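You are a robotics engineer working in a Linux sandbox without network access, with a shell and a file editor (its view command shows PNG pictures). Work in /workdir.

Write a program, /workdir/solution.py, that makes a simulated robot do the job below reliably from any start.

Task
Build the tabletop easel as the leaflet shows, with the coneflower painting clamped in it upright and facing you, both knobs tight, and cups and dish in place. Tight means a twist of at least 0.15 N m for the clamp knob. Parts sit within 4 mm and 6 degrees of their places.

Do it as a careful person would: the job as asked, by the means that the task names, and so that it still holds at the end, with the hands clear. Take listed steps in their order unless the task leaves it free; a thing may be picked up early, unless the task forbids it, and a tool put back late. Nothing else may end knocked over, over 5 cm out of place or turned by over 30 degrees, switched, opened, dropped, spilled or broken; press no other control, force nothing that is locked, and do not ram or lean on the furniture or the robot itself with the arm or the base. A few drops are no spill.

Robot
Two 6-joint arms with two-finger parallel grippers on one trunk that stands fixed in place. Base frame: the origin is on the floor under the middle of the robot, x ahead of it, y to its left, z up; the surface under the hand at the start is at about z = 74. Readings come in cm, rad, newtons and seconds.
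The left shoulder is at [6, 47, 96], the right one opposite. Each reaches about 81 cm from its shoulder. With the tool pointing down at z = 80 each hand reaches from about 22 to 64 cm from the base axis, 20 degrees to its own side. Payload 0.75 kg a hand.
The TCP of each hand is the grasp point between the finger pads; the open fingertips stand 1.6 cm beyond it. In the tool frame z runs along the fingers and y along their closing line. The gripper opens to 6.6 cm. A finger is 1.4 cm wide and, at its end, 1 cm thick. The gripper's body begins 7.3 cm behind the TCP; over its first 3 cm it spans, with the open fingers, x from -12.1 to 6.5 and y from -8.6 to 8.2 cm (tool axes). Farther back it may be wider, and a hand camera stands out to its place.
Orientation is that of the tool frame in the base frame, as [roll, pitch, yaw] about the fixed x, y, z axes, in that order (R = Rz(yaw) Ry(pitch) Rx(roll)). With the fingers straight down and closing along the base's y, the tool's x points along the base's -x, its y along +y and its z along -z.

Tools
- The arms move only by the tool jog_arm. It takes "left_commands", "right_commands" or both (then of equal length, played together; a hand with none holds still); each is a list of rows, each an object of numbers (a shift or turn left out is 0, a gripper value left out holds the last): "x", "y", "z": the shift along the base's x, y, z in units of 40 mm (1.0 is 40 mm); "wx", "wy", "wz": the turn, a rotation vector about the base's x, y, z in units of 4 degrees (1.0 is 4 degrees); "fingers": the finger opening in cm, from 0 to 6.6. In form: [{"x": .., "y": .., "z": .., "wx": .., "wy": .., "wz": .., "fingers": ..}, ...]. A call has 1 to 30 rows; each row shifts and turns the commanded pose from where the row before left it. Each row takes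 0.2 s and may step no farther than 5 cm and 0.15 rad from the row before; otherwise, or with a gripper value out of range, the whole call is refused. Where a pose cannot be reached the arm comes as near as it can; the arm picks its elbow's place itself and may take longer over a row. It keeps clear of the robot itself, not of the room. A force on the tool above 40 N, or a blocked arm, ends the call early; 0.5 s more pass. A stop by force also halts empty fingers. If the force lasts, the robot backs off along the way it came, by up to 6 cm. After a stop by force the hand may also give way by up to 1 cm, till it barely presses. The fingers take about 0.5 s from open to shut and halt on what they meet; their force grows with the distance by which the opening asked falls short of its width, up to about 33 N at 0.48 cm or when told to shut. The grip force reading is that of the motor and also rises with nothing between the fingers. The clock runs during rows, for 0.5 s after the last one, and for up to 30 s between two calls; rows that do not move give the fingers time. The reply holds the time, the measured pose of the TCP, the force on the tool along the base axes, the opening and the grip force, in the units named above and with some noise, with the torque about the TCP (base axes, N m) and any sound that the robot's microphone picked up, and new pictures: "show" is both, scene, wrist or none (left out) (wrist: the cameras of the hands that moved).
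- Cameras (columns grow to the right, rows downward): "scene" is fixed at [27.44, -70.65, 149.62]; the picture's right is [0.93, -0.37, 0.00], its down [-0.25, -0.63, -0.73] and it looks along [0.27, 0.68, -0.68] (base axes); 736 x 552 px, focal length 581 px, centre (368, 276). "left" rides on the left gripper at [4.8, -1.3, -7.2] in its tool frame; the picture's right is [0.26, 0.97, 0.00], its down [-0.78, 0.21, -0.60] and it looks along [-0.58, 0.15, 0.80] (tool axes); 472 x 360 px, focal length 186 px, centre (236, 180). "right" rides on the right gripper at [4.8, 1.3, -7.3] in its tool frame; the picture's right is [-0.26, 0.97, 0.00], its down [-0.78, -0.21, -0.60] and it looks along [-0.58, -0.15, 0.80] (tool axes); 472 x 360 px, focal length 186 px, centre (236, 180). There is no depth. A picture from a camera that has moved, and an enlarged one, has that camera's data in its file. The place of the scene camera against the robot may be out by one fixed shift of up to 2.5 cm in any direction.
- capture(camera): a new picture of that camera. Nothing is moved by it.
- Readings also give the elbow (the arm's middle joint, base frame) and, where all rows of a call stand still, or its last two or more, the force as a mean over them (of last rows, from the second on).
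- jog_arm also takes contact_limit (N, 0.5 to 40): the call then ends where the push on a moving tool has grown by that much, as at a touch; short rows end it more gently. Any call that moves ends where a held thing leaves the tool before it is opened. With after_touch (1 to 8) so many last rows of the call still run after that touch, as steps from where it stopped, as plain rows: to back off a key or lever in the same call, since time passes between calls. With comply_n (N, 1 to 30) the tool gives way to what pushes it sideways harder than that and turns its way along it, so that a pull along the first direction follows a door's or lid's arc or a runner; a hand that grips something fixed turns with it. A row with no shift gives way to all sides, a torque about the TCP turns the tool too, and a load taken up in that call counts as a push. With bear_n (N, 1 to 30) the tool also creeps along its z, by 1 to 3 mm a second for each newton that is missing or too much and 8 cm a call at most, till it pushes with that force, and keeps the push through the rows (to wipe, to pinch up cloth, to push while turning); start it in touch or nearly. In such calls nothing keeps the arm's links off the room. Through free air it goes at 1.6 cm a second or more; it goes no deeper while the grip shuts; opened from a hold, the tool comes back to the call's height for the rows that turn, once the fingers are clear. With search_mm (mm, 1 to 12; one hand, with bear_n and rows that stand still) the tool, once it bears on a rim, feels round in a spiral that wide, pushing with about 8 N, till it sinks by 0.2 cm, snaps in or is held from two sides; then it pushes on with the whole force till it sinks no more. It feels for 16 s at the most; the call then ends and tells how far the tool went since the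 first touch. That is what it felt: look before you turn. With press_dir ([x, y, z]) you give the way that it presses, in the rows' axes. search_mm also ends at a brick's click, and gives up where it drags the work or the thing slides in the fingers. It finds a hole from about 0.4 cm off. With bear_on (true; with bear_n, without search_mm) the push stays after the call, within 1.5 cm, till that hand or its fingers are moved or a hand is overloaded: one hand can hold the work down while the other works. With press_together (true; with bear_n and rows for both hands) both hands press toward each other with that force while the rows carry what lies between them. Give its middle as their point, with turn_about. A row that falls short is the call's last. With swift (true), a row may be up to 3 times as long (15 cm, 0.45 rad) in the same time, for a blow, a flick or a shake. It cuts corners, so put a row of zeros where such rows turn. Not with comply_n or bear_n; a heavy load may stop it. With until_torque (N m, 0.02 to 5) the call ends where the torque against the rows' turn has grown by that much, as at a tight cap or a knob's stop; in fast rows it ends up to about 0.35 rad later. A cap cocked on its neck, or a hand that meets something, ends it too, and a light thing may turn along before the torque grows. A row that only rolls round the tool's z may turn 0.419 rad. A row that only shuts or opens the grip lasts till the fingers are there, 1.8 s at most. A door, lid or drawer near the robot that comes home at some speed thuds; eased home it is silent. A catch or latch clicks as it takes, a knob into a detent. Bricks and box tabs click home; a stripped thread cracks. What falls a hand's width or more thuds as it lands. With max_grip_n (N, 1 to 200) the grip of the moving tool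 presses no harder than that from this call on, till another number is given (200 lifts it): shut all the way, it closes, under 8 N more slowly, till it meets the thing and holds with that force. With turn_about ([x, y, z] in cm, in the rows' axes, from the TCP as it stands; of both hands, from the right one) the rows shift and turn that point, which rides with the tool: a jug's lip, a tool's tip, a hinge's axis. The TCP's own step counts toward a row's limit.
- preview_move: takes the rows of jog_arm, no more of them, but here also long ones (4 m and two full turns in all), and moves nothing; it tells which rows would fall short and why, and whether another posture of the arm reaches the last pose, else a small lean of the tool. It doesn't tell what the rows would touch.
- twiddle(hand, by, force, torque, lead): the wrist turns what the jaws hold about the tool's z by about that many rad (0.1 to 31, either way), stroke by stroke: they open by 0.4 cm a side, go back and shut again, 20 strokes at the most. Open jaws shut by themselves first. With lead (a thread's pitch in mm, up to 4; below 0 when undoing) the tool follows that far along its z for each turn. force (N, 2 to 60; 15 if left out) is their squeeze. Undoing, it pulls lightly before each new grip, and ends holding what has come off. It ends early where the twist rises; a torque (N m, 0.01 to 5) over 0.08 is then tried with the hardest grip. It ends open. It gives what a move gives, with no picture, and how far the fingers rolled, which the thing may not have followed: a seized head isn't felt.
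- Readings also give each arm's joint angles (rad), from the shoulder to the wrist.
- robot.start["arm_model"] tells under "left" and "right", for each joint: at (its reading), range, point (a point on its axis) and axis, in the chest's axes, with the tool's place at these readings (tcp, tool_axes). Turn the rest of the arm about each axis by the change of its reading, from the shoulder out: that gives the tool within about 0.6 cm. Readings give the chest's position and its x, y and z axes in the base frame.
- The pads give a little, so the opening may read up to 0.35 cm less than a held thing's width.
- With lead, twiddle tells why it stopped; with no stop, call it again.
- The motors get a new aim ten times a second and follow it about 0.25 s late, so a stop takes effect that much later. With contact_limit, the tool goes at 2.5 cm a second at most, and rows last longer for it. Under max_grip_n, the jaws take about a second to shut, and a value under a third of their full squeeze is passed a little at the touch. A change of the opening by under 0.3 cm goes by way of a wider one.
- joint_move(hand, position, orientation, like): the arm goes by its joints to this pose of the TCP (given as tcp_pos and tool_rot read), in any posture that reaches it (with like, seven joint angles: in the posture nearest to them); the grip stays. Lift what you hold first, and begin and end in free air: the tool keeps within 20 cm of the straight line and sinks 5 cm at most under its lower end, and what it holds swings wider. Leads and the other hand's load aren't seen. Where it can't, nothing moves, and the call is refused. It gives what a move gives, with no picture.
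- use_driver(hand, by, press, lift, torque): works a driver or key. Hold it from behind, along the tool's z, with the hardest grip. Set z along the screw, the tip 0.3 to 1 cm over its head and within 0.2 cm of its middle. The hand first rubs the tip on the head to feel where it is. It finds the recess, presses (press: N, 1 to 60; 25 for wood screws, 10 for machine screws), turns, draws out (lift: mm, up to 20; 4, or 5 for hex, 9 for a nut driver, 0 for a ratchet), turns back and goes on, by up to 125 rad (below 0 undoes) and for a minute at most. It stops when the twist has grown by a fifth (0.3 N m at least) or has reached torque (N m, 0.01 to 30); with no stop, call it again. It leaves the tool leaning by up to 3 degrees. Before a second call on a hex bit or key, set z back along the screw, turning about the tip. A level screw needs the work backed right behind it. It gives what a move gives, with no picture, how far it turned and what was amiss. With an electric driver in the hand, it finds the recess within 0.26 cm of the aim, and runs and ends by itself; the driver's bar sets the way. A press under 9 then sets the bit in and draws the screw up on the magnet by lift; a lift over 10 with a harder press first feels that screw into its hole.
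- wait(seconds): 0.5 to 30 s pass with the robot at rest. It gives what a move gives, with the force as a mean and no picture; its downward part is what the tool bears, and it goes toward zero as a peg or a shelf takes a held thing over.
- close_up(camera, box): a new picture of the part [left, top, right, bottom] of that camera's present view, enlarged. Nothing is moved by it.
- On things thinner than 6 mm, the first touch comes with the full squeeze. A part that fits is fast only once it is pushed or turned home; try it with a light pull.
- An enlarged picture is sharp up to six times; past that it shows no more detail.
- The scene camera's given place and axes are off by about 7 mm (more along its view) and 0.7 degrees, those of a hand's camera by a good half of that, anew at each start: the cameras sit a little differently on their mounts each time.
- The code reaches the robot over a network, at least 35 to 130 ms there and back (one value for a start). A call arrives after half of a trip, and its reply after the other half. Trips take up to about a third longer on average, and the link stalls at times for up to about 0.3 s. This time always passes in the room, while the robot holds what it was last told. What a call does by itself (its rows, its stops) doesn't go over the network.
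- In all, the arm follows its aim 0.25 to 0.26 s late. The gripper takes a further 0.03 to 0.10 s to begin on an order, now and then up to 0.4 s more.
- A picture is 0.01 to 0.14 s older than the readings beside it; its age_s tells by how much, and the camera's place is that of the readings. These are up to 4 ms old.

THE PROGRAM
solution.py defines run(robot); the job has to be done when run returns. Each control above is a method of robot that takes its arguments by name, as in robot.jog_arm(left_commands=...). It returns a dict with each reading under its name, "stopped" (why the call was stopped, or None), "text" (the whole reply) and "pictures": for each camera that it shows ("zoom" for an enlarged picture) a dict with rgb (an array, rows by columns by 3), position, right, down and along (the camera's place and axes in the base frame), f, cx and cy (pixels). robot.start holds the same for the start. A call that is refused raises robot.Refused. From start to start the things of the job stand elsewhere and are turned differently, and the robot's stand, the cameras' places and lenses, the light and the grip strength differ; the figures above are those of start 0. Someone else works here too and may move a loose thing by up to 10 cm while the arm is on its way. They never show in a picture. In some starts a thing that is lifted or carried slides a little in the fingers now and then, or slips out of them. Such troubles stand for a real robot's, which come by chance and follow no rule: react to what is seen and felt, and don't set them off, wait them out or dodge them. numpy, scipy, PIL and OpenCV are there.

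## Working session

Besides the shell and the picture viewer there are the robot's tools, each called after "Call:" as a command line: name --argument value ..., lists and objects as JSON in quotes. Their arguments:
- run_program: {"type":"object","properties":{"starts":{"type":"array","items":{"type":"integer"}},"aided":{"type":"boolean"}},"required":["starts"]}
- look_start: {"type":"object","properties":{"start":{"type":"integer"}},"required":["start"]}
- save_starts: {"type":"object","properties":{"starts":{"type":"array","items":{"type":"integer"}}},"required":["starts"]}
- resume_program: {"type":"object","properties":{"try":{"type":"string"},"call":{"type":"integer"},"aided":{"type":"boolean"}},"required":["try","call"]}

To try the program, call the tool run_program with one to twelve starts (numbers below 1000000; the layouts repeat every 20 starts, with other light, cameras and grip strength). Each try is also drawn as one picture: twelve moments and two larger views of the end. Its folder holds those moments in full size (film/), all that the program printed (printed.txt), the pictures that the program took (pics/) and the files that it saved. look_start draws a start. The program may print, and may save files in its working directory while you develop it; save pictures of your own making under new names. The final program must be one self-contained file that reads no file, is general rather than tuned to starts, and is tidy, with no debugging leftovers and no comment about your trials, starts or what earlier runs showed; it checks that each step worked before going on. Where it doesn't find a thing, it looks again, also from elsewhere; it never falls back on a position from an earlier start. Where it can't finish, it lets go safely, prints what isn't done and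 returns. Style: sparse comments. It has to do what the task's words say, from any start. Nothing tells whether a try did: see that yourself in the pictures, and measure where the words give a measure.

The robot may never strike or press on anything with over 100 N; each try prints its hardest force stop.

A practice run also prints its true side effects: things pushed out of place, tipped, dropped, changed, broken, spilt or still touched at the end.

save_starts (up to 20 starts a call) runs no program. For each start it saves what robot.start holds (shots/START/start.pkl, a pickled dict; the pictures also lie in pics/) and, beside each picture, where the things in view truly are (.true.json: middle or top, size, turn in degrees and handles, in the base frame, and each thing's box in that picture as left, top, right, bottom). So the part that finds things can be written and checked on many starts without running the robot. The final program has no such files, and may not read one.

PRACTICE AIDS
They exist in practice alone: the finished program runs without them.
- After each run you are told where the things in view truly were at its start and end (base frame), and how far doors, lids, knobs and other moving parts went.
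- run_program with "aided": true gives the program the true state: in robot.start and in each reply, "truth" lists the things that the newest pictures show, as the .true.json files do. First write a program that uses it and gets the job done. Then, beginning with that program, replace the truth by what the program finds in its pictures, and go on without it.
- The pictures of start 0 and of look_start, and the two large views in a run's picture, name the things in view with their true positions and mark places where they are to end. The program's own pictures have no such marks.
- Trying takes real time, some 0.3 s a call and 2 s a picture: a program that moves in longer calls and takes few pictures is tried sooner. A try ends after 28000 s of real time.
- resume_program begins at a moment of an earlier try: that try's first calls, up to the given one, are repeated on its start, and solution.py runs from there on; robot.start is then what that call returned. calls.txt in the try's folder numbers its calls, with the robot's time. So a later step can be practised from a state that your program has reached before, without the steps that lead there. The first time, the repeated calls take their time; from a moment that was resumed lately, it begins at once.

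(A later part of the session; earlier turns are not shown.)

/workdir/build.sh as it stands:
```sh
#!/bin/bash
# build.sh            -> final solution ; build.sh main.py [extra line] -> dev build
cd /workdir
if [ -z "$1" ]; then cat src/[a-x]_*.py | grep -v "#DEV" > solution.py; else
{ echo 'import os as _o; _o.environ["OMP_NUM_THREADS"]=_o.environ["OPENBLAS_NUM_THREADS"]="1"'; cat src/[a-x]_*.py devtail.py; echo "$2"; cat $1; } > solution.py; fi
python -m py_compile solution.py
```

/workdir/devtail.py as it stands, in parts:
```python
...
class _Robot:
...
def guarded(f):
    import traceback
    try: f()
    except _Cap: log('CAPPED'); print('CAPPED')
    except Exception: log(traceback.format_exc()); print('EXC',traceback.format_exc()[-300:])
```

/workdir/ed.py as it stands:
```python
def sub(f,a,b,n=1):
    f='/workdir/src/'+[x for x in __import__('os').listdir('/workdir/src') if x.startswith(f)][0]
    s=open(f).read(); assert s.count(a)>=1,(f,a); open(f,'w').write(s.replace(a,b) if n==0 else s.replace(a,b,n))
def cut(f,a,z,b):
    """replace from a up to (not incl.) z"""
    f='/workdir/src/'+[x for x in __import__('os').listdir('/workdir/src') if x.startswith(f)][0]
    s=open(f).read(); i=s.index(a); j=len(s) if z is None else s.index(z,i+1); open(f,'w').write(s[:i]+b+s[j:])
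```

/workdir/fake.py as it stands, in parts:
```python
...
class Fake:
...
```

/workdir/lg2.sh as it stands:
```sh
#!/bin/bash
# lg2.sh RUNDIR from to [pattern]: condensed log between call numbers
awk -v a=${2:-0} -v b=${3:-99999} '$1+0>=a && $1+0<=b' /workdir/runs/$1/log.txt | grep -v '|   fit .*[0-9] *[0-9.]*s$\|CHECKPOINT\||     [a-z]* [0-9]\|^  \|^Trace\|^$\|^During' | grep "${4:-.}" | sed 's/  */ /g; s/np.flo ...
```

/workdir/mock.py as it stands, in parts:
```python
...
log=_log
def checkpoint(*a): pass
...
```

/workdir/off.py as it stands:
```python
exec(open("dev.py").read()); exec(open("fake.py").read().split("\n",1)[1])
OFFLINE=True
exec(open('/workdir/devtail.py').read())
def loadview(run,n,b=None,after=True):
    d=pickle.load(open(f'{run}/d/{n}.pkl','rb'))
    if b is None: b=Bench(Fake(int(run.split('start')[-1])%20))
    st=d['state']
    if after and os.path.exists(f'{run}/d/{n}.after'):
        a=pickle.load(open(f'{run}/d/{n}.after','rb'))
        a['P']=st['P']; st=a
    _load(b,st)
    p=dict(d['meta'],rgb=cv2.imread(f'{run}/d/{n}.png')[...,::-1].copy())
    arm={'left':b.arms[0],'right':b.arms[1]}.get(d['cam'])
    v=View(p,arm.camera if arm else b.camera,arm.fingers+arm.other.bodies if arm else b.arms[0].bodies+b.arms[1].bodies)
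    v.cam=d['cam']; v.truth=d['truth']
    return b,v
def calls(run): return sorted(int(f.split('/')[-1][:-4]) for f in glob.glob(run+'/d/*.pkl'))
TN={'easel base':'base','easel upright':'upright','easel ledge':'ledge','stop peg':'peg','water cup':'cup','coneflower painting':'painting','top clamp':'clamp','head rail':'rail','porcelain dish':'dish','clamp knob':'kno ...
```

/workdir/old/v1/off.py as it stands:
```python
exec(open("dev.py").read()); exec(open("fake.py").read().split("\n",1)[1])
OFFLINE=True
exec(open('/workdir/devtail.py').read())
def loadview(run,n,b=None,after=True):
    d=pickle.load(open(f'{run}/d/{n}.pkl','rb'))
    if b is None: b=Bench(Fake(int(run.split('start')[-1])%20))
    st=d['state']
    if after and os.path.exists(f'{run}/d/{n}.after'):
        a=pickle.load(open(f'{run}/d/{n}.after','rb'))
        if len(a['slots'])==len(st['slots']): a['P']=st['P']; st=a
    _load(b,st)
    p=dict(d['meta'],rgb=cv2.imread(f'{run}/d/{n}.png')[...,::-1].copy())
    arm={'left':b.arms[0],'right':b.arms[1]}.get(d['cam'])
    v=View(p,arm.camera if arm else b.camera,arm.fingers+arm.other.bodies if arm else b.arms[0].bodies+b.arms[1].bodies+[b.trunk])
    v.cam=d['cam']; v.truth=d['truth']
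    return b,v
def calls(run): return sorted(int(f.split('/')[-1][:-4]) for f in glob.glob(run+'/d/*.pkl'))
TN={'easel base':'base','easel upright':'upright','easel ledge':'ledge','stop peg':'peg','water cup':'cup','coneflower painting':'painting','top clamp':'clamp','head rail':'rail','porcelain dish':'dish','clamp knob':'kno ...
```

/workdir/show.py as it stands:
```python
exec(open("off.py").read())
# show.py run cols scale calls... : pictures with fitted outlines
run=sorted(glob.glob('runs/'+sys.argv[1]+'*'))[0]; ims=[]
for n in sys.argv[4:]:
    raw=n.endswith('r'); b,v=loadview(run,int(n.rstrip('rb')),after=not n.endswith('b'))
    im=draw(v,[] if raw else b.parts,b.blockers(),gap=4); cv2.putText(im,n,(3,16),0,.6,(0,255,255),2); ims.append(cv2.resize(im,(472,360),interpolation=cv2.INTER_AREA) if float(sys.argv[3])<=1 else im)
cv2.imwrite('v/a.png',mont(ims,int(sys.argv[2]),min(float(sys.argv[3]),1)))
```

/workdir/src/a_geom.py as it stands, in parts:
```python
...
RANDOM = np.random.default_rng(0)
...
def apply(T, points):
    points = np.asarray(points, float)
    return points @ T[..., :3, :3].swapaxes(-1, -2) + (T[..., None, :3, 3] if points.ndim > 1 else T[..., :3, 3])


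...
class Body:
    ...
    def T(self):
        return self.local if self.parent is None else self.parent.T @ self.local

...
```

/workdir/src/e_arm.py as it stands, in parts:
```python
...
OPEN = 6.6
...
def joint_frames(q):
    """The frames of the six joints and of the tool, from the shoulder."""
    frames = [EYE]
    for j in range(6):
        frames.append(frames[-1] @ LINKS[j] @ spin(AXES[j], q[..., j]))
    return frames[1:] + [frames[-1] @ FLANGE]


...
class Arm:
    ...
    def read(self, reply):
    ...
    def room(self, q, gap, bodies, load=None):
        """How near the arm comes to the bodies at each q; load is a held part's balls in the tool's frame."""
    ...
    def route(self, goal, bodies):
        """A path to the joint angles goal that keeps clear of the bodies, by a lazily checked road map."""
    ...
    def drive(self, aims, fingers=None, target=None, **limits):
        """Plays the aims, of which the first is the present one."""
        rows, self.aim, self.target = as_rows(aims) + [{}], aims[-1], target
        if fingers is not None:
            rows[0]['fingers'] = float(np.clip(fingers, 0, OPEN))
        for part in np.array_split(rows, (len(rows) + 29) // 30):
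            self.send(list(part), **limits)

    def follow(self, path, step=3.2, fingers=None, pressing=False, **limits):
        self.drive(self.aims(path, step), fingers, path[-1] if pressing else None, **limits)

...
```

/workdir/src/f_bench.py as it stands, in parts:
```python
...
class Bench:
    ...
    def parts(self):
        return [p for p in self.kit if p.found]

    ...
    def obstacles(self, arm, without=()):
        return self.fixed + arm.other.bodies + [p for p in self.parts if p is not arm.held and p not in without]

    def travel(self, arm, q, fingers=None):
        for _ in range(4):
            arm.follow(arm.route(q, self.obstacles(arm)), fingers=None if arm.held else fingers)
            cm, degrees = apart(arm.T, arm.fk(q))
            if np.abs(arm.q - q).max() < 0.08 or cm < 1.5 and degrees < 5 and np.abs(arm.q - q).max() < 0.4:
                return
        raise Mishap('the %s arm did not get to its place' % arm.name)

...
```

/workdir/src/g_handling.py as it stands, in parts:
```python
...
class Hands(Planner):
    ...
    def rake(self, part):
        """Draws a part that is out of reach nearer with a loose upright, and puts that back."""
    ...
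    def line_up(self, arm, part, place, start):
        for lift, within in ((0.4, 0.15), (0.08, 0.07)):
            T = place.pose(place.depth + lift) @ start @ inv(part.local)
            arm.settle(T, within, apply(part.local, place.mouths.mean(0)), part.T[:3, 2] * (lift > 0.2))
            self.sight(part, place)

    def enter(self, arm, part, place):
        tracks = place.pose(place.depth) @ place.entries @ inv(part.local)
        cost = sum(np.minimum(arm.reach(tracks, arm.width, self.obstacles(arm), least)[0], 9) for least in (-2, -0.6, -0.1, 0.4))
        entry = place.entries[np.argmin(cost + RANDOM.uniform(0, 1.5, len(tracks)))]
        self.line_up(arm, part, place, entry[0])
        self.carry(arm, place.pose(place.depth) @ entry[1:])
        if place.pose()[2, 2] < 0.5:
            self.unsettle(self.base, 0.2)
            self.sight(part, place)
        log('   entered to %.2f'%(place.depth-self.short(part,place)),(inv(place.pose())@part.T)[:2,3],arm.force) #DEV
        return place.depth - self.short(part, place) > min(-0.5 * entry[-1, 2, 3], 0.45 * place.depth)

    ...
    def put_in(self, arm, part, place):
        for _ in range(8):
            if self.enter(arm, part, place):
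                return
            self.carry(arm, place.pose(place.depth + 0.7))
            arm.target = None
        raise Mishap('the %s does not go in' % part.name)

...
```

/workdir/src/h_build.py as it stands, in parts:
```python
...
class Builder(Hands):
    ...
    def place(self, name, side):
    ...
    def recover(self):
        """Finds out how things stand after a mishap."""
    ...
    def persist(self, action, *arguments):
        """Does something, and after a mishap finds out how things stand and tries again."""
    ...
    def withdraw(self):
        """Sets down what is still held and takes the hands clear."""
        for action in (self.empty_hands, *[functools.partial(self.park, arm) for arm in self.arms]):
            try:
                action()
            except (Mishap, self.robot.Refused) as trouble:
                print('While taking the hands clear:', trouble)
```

```bash
cd /workdir; grep '^12[34][0-9] ' runs/031_start1002/log.txt | grep STOP | cut -c1-300; grep '^124[0-2]' runs/031_start1002/calls.txt | cut -c1-200; cat > t41.py <<'EOF'
exec(open("t20.py").read().split("if __name__")[0])
b=Builder(Fake(2)); loadview('runs/031_start1002',1243,b)
arm=b.arms[1]
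qa=np.array([0.24, -0.07, 1.52, 1.12, 0.74, -1.1]); qg=np.array([0.56, 0.43, 2.15, 1.72, 0.73, -1.99])
for s in np.linspace(0,1,11):
    q=qa+(qg-qa)*s
    r=[(float(arm.room(q[None],OPEN,[x])[0]),x.name) for x in b.obstacles(arm)]
    F=[arm.shoulder.T@f for f in joint_frames(q)]
    print('%.1f'%s,q,sorted(r)[:2],'tcp',F[6][:3,3].round(0),'z',F[6][:3,2],'x',F[6][:3,0],'wrist',F[4][:3,3].round(0))
b=Builder(Fake(7)); loadview('runs/031_start1007',max(c for c in calls('runs/031_start1007') if c<705),b)
arm=b.arms[1]
qa=np.array([1.09, 0.68, 1.33, -0.14, 0.99, -0.05]); qg=np.array([0.63, 0.6, 1.98, 2.01, 1.01, -1.99])
for s in np.linspace(0,1,11):
    q=qa+(qg-qa)*s
    r=[(float(arm.room(q[None],OPEN,[x])[0]),x.name) for x in b.obstacles(arm)]
    F=[arm.shoulder.T@f for f in joint_frames(q)]
    print('%.1f'%s,q,sorted(r)[:2],'tcp',F[6][:3,3].round(0),'z',F[6][:3,2],'x',F[6][:3,0],'wrist',F[4][:3,3].round(0))
EOF
python t41.py; python show.py 031_start1002 2 1.0 1239 1243 1244 1246
```

```text
1242 2232| STOP stopped in row 13 (right hand): the force on the tool passed its limit at 45 N (the readings are from after the stop); the commanded pose is now the measured one
1240 2224.2 s jog_arm
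1241 2229.1 s jog_arm
1242 2232.2 s jog_arm
0.0 [ 0.24 -0.07  1.52  1.12  0.74 -1.1 ] [(3.0, 'base'), (3.0, 'board')] tcp [ 52. -22. 126.] z [ 0.6   0.78 -0.2 ] x [-0.16 -0.13 -0.98] wrist [ 40. -37. 130.]
0.1 [ 0.27 -0.02  1.58  1.18  0.74 -1.19] [(3.0, 'base'), (3.0, 'board')] tcp [ 53. -20. 121.] z [ 0.54  0.8  -0.25] x [-0.2  -0.16 -0.97] wrist [ 42. -36. 126.]
0.2 [ 0.3   0.03  1.65  1.24  0.74 -1.28] [(3.0, 'base'), (3.0, 'board')] tcp [ 52. -18. 117.] z [ 0.48  0.82 -0.29] x [-0.25 -0.19 -0.95] wrist [ 43. -34. 123.]
0.3 [ 0.34  0.08  1.71  1.3   0.74 -1.37] [(3.0, 'base'), (3.0, 'board')] tcp [ 52. -16. 112.] z [ 0.43  0.84 -0.34] x [-0.28 -0.23 -0.93] wrist [ 43. -33. 119.]
0.4 [ 0.37  0.13  1.77  1.36  0.74 -1.46] [(3.0, 'base'), (3.0, 'board')] tcp [ 51. -15. 108.] z [ 0.37  0.85 -0.37] x [-0.32 -0.26 -0.91] wrist [ 43. -32. 115.]
0.5 [ 0.4   0.18  1.83  1.42  0.73 -1.54] [(0.748133571933265, 'rail'), (1.3634401152794482, 'knob')] tcp [ 49. -13. 103.] z [ 0.31  0.86 -0.41] x [-0.35 -0.3  -0.89] wrist [ 43. -31. 112.]
0.6 [ 0.43  0.23  1.9   1.48  0.73 -1.63] [(-0.5945936088252299, 'clamp'), (0.15339591793257684, 'painting')] tcp [ 47. -12.  99.] z [ 0.26  0.86 -0.44] x [-0.38 -0.33 -0.86] wrist [ 42. -29. 108.]
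0.7 [ 0.46  0.28  1.96  1.54  0.73 -1.72] [(1.2085897748373895, 'painting'), (1.3097190372986014, 'clamp')] tcp [ 45. -12.  95.] z [ 0.21  0.85 -0.48] x [-0.41 -0.37 -0.84] wrist [ 41. -29. 105.]
0.8 [ 0.5   0.33  2.02  1.6   0.73 -1.81] [(1.259119448950107, 'ledge'), (2.565277415616161, 'left hand')] tcp [ 43. -11.  91.] z [ 0.15  0.85 -0.51] x [-0.43 -0.41 -0.8 ] wrist [ 40. -28. 101.]
0.9 [ 0.53  0.38  2.09  1.66  0.73 -1.9 ] [(1.8610863602696448, 'ledge'), (3.0, 'base')] tcp [ 40. -11.  87.] z [ 0.1   0.83 -0.54] x [-0.45 -0.45 -0.77] wrist [ 38. -28.  98.]
1.0 [ 0.56  0.43  2.15  1.72  0.73 -1.99] [(3.0, 'base'), (3.0, 'board')] tcp [ 37. -11.  84.] z [ 0.05  0.81 -0.58] x [-0.47 -0.49 -0.74] wrist [ 36. -27.  95.]
0.0 [ 1.09  0.68  1.33 -0.14  0.99 -0.05] [(1.9846965482681957, 'ledge'), (3.0, 'base')] tcp [34.  1. 83.] z [ 0.17  0.07 -0.98] x [-0.37 -0.92 -0.13] wrist [ 30.  -1. 103.]
0.1 [ 1.04  0.67  1.4   0.07  0.99 -0.24] [(2.7397129432756206, 'ledge'), (2.902950853151916, 'base')] tcp [32. -1. 82.] z [-0.01  0.11 -0.99] x [-0.34 -0.94 -0.1 ] wrist [ 32.  -3. 102.]
0.2 [ 1.    0.66  1.46  0.29  0.99 -0.44] [(1.6645079610348412, 'base'), (2.542922152664184, 'ledge')] tcp [30. -1. 81.] z [-0.17  0.17 -0.97] x [-0.32 -0.94 -0.11] wrist [ 33.  -5. 100.]
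0.3 [ 0.95  0.66  1.53  0.51  1.   -0.63] [(1.233142357838969, 'base'), (2.831441336765255, 'ledge')] tcp [28. -2. 81.] z [-0.31  0.27 -0.91] x [-0.32 -0.93 -0.16] wrist [34. -7. 99.]
0.4 [ 0.91  0.65  1.59  0.72  1.   -0.83] [(1.555112851345367, 'base'), (3.0, 'board')] tcp [27. -2. 81.] z [-0.41  0.38 -0.83] x [-0.34 -0.91 -0.25] wrist [35. -9. 98.]
0.5 [ 0.86  0.64  1.66  0.93  1.   -1.02] [(2.2387943762872458, 'painting'), (2.2450663308139216, 'base')] tcp [27. -1. 82.] z [-0.45  0.51 -0.73] x [-0.39 -0.85 -0.35] wrist [ 36. -12.  97.]
0.6 [ 0.81  0.63  1.72  1.15  1.   -1.21] [(2.443758643933929, 'clamp'), (2.8376939806512205, 'painting')] tcp [28. -1. 83.] z [-0.45  0.64 -0.62] x [-0.46 -0.76 -0.46] wrist [ 37. -14.  96.]
0.7 [ 0.77  0.62  1.79  1.37  1.   -1.41] [(1.6048651072803253, 'painting'), (2.985429680486652, 'clamp')] tcp [29. -1. 84.] z [-0.39  0.77 -0.51] x [-0.53 -0.64 -0.56] wrist [ 37. -16.  95.]
0.8 [ 0.72  0.62  1.85  1.58  1.01 -1.6 ] [(3.0, 'base'), (3.0, 'board')] tcp [32. -1. 85.] z [-0.28  0.87 -0.41] x [-0.58 -0.49 -0.65] wrist [ 37. -19.  94.]
0.9 [ 0.68  0.61  1.92  1.79  1.01 -1.8 ] [(2.016914410270703, 'ledge'), (3.0, 'base')] tcp [34. -2. 86.] z [-0.13  0.94 -0.32] x [-0.61 -0.33 -0.72] wrist [ 37. -21.  93.]
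1.0 [ 0.63  0.6   1.98  2.01  1.01 -1.99] [(3.0, 'base'), (3.0, 'board')] tcp [38. -4. 87.] z [ 0.05  0.97 -0.26] x [-0.6  -0.18 -0.78] wrist [ 37. -23.  92.]
```

View /workdir/v/a.png

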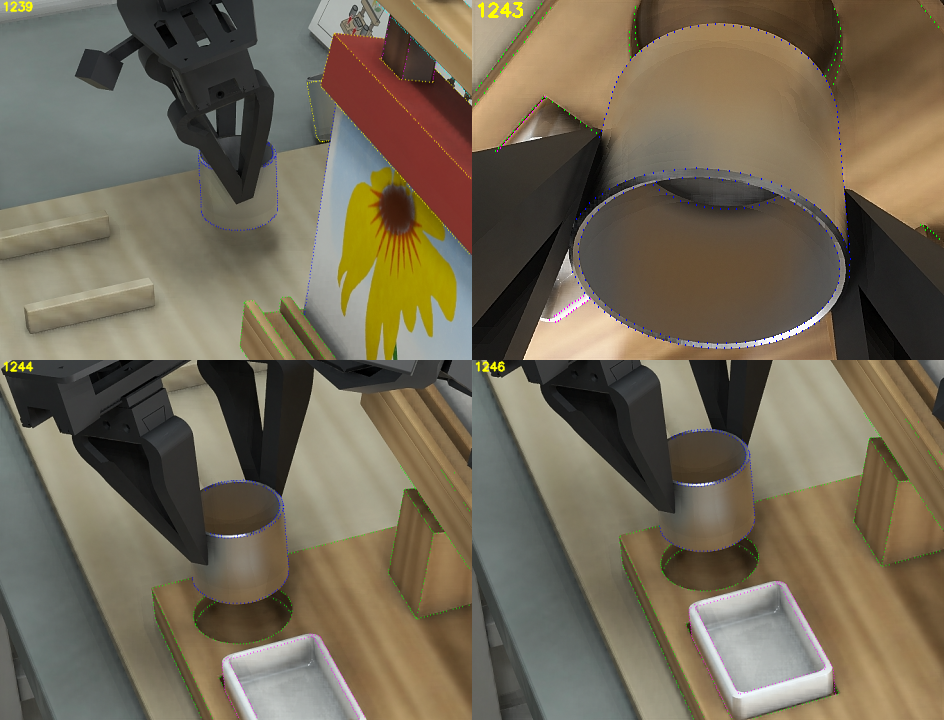

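```bash
cd /workdir; grep 'EASEL\|SITE\|HEIGHT\|STEP' runs/031_start1003/log.txt | cut -c1-110 | awk '{$1=$1};1' | sed 's/\[\]//' | tr '\n' ';' | cut -c1-3500; echo; W=150 ./lg2.sh 031_start1003 755 790
```

```text
67 131| EASEL 0.84 [-5.63 0.04] 0.0;67 131| STEP upright 1;115 211| EASEL 0.83 [-5.62 0.05] 0.1;115 211| STEP upright -1;173 299| EASEL 0.82 [-5.62 0.03] -0.1;173 299| STEP peg 1;223 370| EASEL 0.84 [-5.61 0.03] 0.1;223 370| STEP peg -1;288 445| EASEL 0.80 [-5.63 0.03] 0.0;288 445| STEP ledge 0;364 549| EASEL 0.81 [-5.61 0.02] 0.0;364 549| STEP painting 0;419 609| EASEL 0.82 [-5.62 0.02] 0.0;419 609| STEP clamp 0;487 694| EASEL 0.81 [-5.61 0.01] 0.0;487 694| STEP rail 0;557 782| EASEL 0.81 [-5.61 0. ] 0.0;557 782| STEP knob 1;627 910| HEIGHT 0.599 easel [-5.62 0.03] 0.1 ;646 964| HEIGHT 0.484 easel [-5.58 0.01] -0.0 ;666 1017| HEIGHT 0.409 easel [-5.55 0.02] -0.0 ;686 1072| HEIGHT 0.311 easel [-5.54 0.01] -0.0 ;706 1125| HEIGHT 0.198 easel [-5.56 0.04] 0.1 ;735 1211| HEIGHT 0.108 easel [-5.55 0.07] 0.1 ;753 1262| HEIGHT 0.005 easel [-5.57 0.09] 0.2 ;773 1316| EASEL 0.36 0.82 [-4.66 -0.27] -5.1;784 1323| EASEL 0.85 [-4.68 -0.26] -5.1;784 1323| STEP knob 1;792 1345| HEIGHT -0.006 easel [-4.68 -0.26] -5.1 ;821 1428| EASEL 0.81 [-4.69 -0.22] -5.1;827 1440| EASEL 0.79 [-4.69 -0.23] -5.1;831 1440| EASEL 0.78 [-4.69 -0.23] -5.1;833 1440| EASEL 0.78 [-4.69 -0.23] -5.1;833 1440| STEP knob -1;897 1562| HEIGHT 0.567 easel [-4.68 -0.24] -5.1 ;915 1615| HEIGHT 0.507 easel [-4.66 -0.26] -5.1 ;933 1667| HEIGHT 0.409 easel [-4.64 -0.29] -5.1 ;950 1718| HEIGHT 0.297 easel [-4.6 -0.3] -5.0 ;967 1769| HEIGHT 0.187 easel [-4.6 -0.3] -4.9 ;991 1848| HEIGHT 0.097 easel [-4.57 -0.28] -4.9 ;1008 1899| HEIGHT 0.008 easel [-4.56 -0.29] -5.0 ;1026 1950| EASEL 0.78 [-4.58 -0.37] -4.9;1032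 1964| EASEL 0.81 [-4.57 -0.37] -4.9;1037 1970| EASEL 0.80 [-4.58 -0.37] -4.9;1041 1970| EASEL 0.81 [-4.57 -0.37] -4.9;1043 1970| EASEL 0.81 [-4.57 -0.37] -4.9;1043 1970| STEP dish 0;1105 2065| EASEL 0.82 [-4.55 -0.37] -4.9;1105 2065| STEP cup 1;1150 2123| EASEL 0.81 [-4.58 -0.38] -4.9;1150 2123| STEP cup -1;1194 2191| EASEL 0.80 [-4.58 -0.37] -4.9;1199 2200| EASEL 0.80 [-4.58 -0.38] -4.9;

756 1272| STROKE True [0.15 0.1 0.09] [-16.1 6.4 -1.9] raw 0.53 gap 2.45 twist 0.67
763 1291| STROKE True [0.09 0.07 0.04] [-14.7 4.5 -1.5] raw 0.85 gap 2.41 twist 0.97
768 1306| STOP stopped in row 25 (left hand): the held thing left the tool; the commanded pose is now the measured one
768 1306| MISHAP stopped in row 25 (left hand): the held thing left the tool; the commanded pose is now the measured one
773 1316| EASEL 0.36 0.82 [-4.66 -0.27] -5.1
775 1316| trace knob 0.00 235 0.75 -0.01
775 1316| trace knob 0.45 238 0.74 -0.01
775 1316| REVIEW knob [-0.03 0.02 -0.01 0.82 0.88 0.56]
784 1323| EASEL 0.85 [-4.68 -0.26] -5.1
784 1323| STEP knob 1
784 1323| strokes left 90 [ 0.87 0. -0.5 ]
790 1345| holding down right [ 0.04 0.17 -0.99] -1.062600686544144 [-5.8 -9. 16.2]
```

```bash
cd /workdir; cat > t22.py <<'EOF'
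from ed import *
sub('f','''            arm.follow(arm.route(q, self.obstacles(arm)), fingers=None if arm.held else fingers)
''','''            for knot in arm.route(q, self.obstacles(arm)):
                due = fingers is not None and not arm.held and (fingers < arm.gap or np.array_equal(knot, q))
                arm.follow([knot], fingers=fingers if due else None)
''')
sub('e','''            rows[0]['fingers'] =''','''            rows[0 if fingers < self.gap else -1]['fingers'] =''')
sub('e','''        """Plays the aims, of which the first is the present one."""''','''        """Plays the aims, of which the first is the present one. The fingers shut at the start, or open at the end."""''')
sub('g','''    def enter(self, arm, part, place):
''','''    def enter(self, arm, part, place, tried):
        """Tries one of the entries, rather one that hasn't been tried as often and leans away from the shoulder's side."""
''')
sub('g','''        entry = place.entries[np.argmin(cost + RANDOM.uniform(0, 1.5, len(tracks)))]
        self.line_up(arm, part, place, entry[0])
''','''        k = np.argmin(cost + 3 * tried + 3 * place.entries[:, 0, :2, 2] @ (1, arm.side) + RANDOM.uniform(0, 1.5, len(tracks)))
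        entry, tried[k] = place.entries[k], tried[k] + 1
        self.line_up(arm, part, place, entry[0])
''')
sub('g','''        for _ in range(8):
            if self.enter(arm, part, place):''','''        tried = np.zeros(len(place.entries))
        for _ in range(8):
            if self.enter(arm, part, place, tried):''')
EOF
python t22.py; grep -n 'fingers=' src/*.py | cut -c1-150; cat exp10.py | head -40; cat mock.py | head -60
```

```text
src/e_arm.py:283:    def drive(self, aims, fingers=None, target=None, **limits):
src/e_arm.py:291:    def follow(self, path, step=3.2, fingers=None, pressing=False, **limits):
src/f_bench.py:51:    def travel(self, arm, q, fingers=None):
src/f_bench.py:55:                arm.follow([knot], fingers=fingers if due else None)
src/g_handling.py:598:                arm.slide(shift(z=1.5) @ track[1], fingers=0)
src/h_build.py:190:        arm.slide(T @ shift(z=-2), fingers=0)

def paint(robot,n):
    b=Builder(robot); b.persist(b.get_bearings); checkpoint('seen'); p=b.kit[3]; pl=b.place('painting',0)
    def lift():
        b.free(p)
        for _ in range(5):
            if p.held: return
            arm,G,w,q,then=b.plan(p,pl); b.pick(arm,p,G,w,q)
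    def lay():
        arm=b.holder(p); way=inv(p.local)[:3,2]*(0,1,1); e=np.sign(way)*(np.abs(way)==np.abs(way).max()); L=np.abs(e)@(0,16,11)
        ahead=-b.board.T[:3,1]; R=facing(ahead,-Z)@inv(facing(e,X)); best=None
        for x in (0,3,-3,6,-6,9):
            far=apply(b.board.T,(x,44.5-L,0)); Tf=pose(far+.2*Z-ahead*L/2-R@p.shape.centre,R)
            Ts=shift(z=np.array((3,.3,.2)))@turn(np.cross(Z,ahead),np.array((50,50,20)),far)@Tf
            c,q=arm.reach((Ts@inv(p.local))[None],2,b.obstacles(arm),.1)
            c=c[0]+10*(b.room_of(p,Tf,[o for o in b.scenery(p) if o not in (b.table,b.board)])<.3)
            if best is None or c<best[0]: best=c,q[0,0],Ts,Tf
        log('LAY',best[0])
        if not best[0]<10: raise _Cap()
        b.travel(arm,best[1]); arm.slide(best[2][1:]@inv(p.local),1)
        b.belief.attach(p,None); arm.held=None; arm.grip(2); arm.draw_back(4); p.local=best[3]; b.park(arm); b.take_stock([p])
    def peep(arm,tag):
        tip=apply(arm.T,(0,-np.sign(arm.T[2,1])*arm.gap/2,1.6)); b.snap(arm,tip+box(*[(-2,2)]*3))
        log('   PEEP',tag,'slant %.0f'%(np.arcsin(-arm.T[2,2])/DEG),'tip',apply(inv(b.board.T),tip),'gap %.2f'%arm.gap,arm.force)
    def scoop_up(arm,part,G):
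        if scoop(part.T, G[None], b.ground())[1][0]!=TILT_GAP: return Hands.scoop_up(b,arm,part,G)
        arm.slide(scoop(part.T, G[None], b.ground())[0][0, 0] @ shift(z=-2.6), 2)
        b.look_at([arm], part)
        (track,), (gap,), (under,) = scoop(part.T, G[None], b.ground())
        v=(n//20+count[0])%3; count[0]+=1
        log('VARIANT',v,'along',np.abs(G[1:3,2])@(16,11),'dir',track[0][:3,2],'at',apply(inv(b.board.T),part.centre))
        pts=np.vstack([part.corners,part.corners+9*Z])
        arm.touch_down(track[0])
        arm.slide(shift(z=-0.25) @ track[1], 0.4, pressing=True); peep(arm,'in')
        arm.slide(track[2:3 if v==2 else 4], 0.8, pressing=True); peep(arm,'raised')
        arm.grip(0.2 if v==0 else 0); peep(arm,'pinched')
        arm.slide(track[4:7], 1.2, pressing=True); peep(arm,'steep'); b.snap(None,pts)
        arm.grip(1.4)
        arm.slide(track[7], 0.6); peep(arm,'deep')
        return under
# kinematic smoke test: perfect tracking, stubbed vision
exec(open("t20.py").read().split("if __name__")[0])
log=_log
def checkpoint(*a): pass
class Mock:
    class Refused(Exception): pass
    truth=None
    def __init__(s,b):
        s.b=b; s.start=b.robot.start; s.t=0; s.want=0; s.fail=None
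        s.cmd={a.name:joint_frames(a.aim)[6] for a in b.arms}; s.q={a.name:a.q.copy() for a in b.arms}; s.gap={a.name:a.gap for a in b.arms}; s.tw=0
    def jog_arm(s,**k):
        out={'stopped':None,'text':''}; _CALLS[0]+=1
        for a in s.b.arms:
            rows=k.get(a.name+'_commands')
            if rows:
                assert len(rows)<=30
                for r in rows:
                    assert np.all(np.isfinite(list(r.values())))
                    assert norm([r.get(c,0) for c in 'xyz'])*4<=5 and norm([r.get('w'+c,0) for c in 'xyz'])*4*DEG<=.15
                    s.t+=.2
                    if 'fingers' in r: s.gap[a.name]=r['fingers'] if r['fingers']>0 else (a.width-.1 if a.held else s.want)
                s.t+=.6
                if any(len(r)>1 for r in rows):
                    q=a.aim-sag(a.aim); s.q[a.name]=s.q[a.name]+np.sign(q-s.q[a.name])*np.maximum(np.abs(q-s.q[a.name])-PLAY,0)
            q=s.q[a.name]; T=a.root@joint_frames(q)[6]
            out.update({a.name+'_tcp_pos':T[:3,3],a.name+'_tool_rot':Rotation.from_matrix(T[:3,:3]).as_euler('xyz'),a.name+'_joint angles':np.insert(q*a.signs,2,0),a.name+'_finger_gap':s.gap[a.name],a.name+'_force':[0,0,0],a.name+'_wrist_torque':[0,0,0]})
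        out['time_s']=_CALLS[1]=s.t
        return out
class V:
    def __init__(s,c): s.camera=c; s.call=0
def fit(belief,views,bodies,blockers,least=0.45): return 0.9,100
def matches(views,body,blockers): return np.full(80,.9)
def mock(run,tag='seen'):
    b=ck(run,tag); m=Mock(b); b.robot=m
    for a in b.arms: a.robot=m
    b.crop=lambda arm,*a:V(arm.camera if arm else b.camera)
    def seek(parts,views,last=None):
        for p in parts: p.found=True
    b.seek=seek
    b.adopt=lambda p,poses,views:setattr(p,'found',True) or True
    co=b.close_on
    def close_on(arm,p,G,w):
        m.want=w-.1; co(arm,p,G,w); m.want=0
        if p.name=='painting' and arm.other.gap>1: p.local=shift(z=.3)@p.local
    b.close_on=close_on
    st=b.stroke
    def stroke(arm,track,knob,gripping):
        m.want=2.6; t=st(arm,track,knob,gripping); m.want=0
        s=min(b.short(knob,b.place('knob',sd)) for sd in SIDES)
        if gripping and s>0: knob.local=knob.local@shift(z=-min(s+1e-3,.034))
        return .6 if gripping and s<=0 else .2
    b.stroke=stroke
    pk=b.poke
    def poke(peg,place): pk(peg,place); peg.local=inv(b.base.T)@place.pose()
    b.poke=poke
    b.get_bearings=lambda:None
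    return b
if __name__=='__main__':
    for run in sys.argv[1:]:
        b=mock(run); t=time.time(); print(b.build()); 
```

```bash
cd /workdir; cat > exp12.py <<'EOF'

def trial(robot):
    n=int(_os.getcwd().split('start')[-1]); b=Builder(robot); b.persist(b.get_bearings); checkpoint('seen')
    if n<1000:
        b.persist(b.site_base)
        sh=np.array([a.shoulder.T[:3,3] for a in b.arms])
        p=max([p for p in b.parts[3:] if p.name!='painting'],key=lambda p:norm((sh-p.centre)[:,:2],axis=1).min())
        log('FORCED',p.name,apply(inv(b.board.T),p.centre),p.T[2,:3])
        try: b.rake(p)
        except Mishap as e: log('MISHAP',e); b.recover()
    with contextlib.suppress(Stuck): b.persist(b.make_room)
    for _ in range(2): b.persist(b.next_step)
    print('done'); b.withdraw()
def run(robot): guarded(lambda:trial(_Robot(robot)))
EOF
./build.sh exp12.py "LIMIT_=800; MISH_=6; WALL_=1500"; timeout 400 python mock.py 031_start1002 > /tmp/m.txt 2>&1; grep -c . /tmp/m.txt; grep 'MISHAP\|Error\|Trace' /tmp/m.txt | head; tail -3 /tmp/m.txt | cut -c1-200; for r in 0 2 3 5 7 8 9; do rm -rf runs/031_start100$r/d runs/031_start100$r/pics; done
```

```text
391
365 1002| MISHAP the dish is not home
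437 1210|    REVIEW peg [0. 0. 0. 0. 0. 0.]
peg True
cpu 143.0646994113922 sim 1219.2000000001117
```

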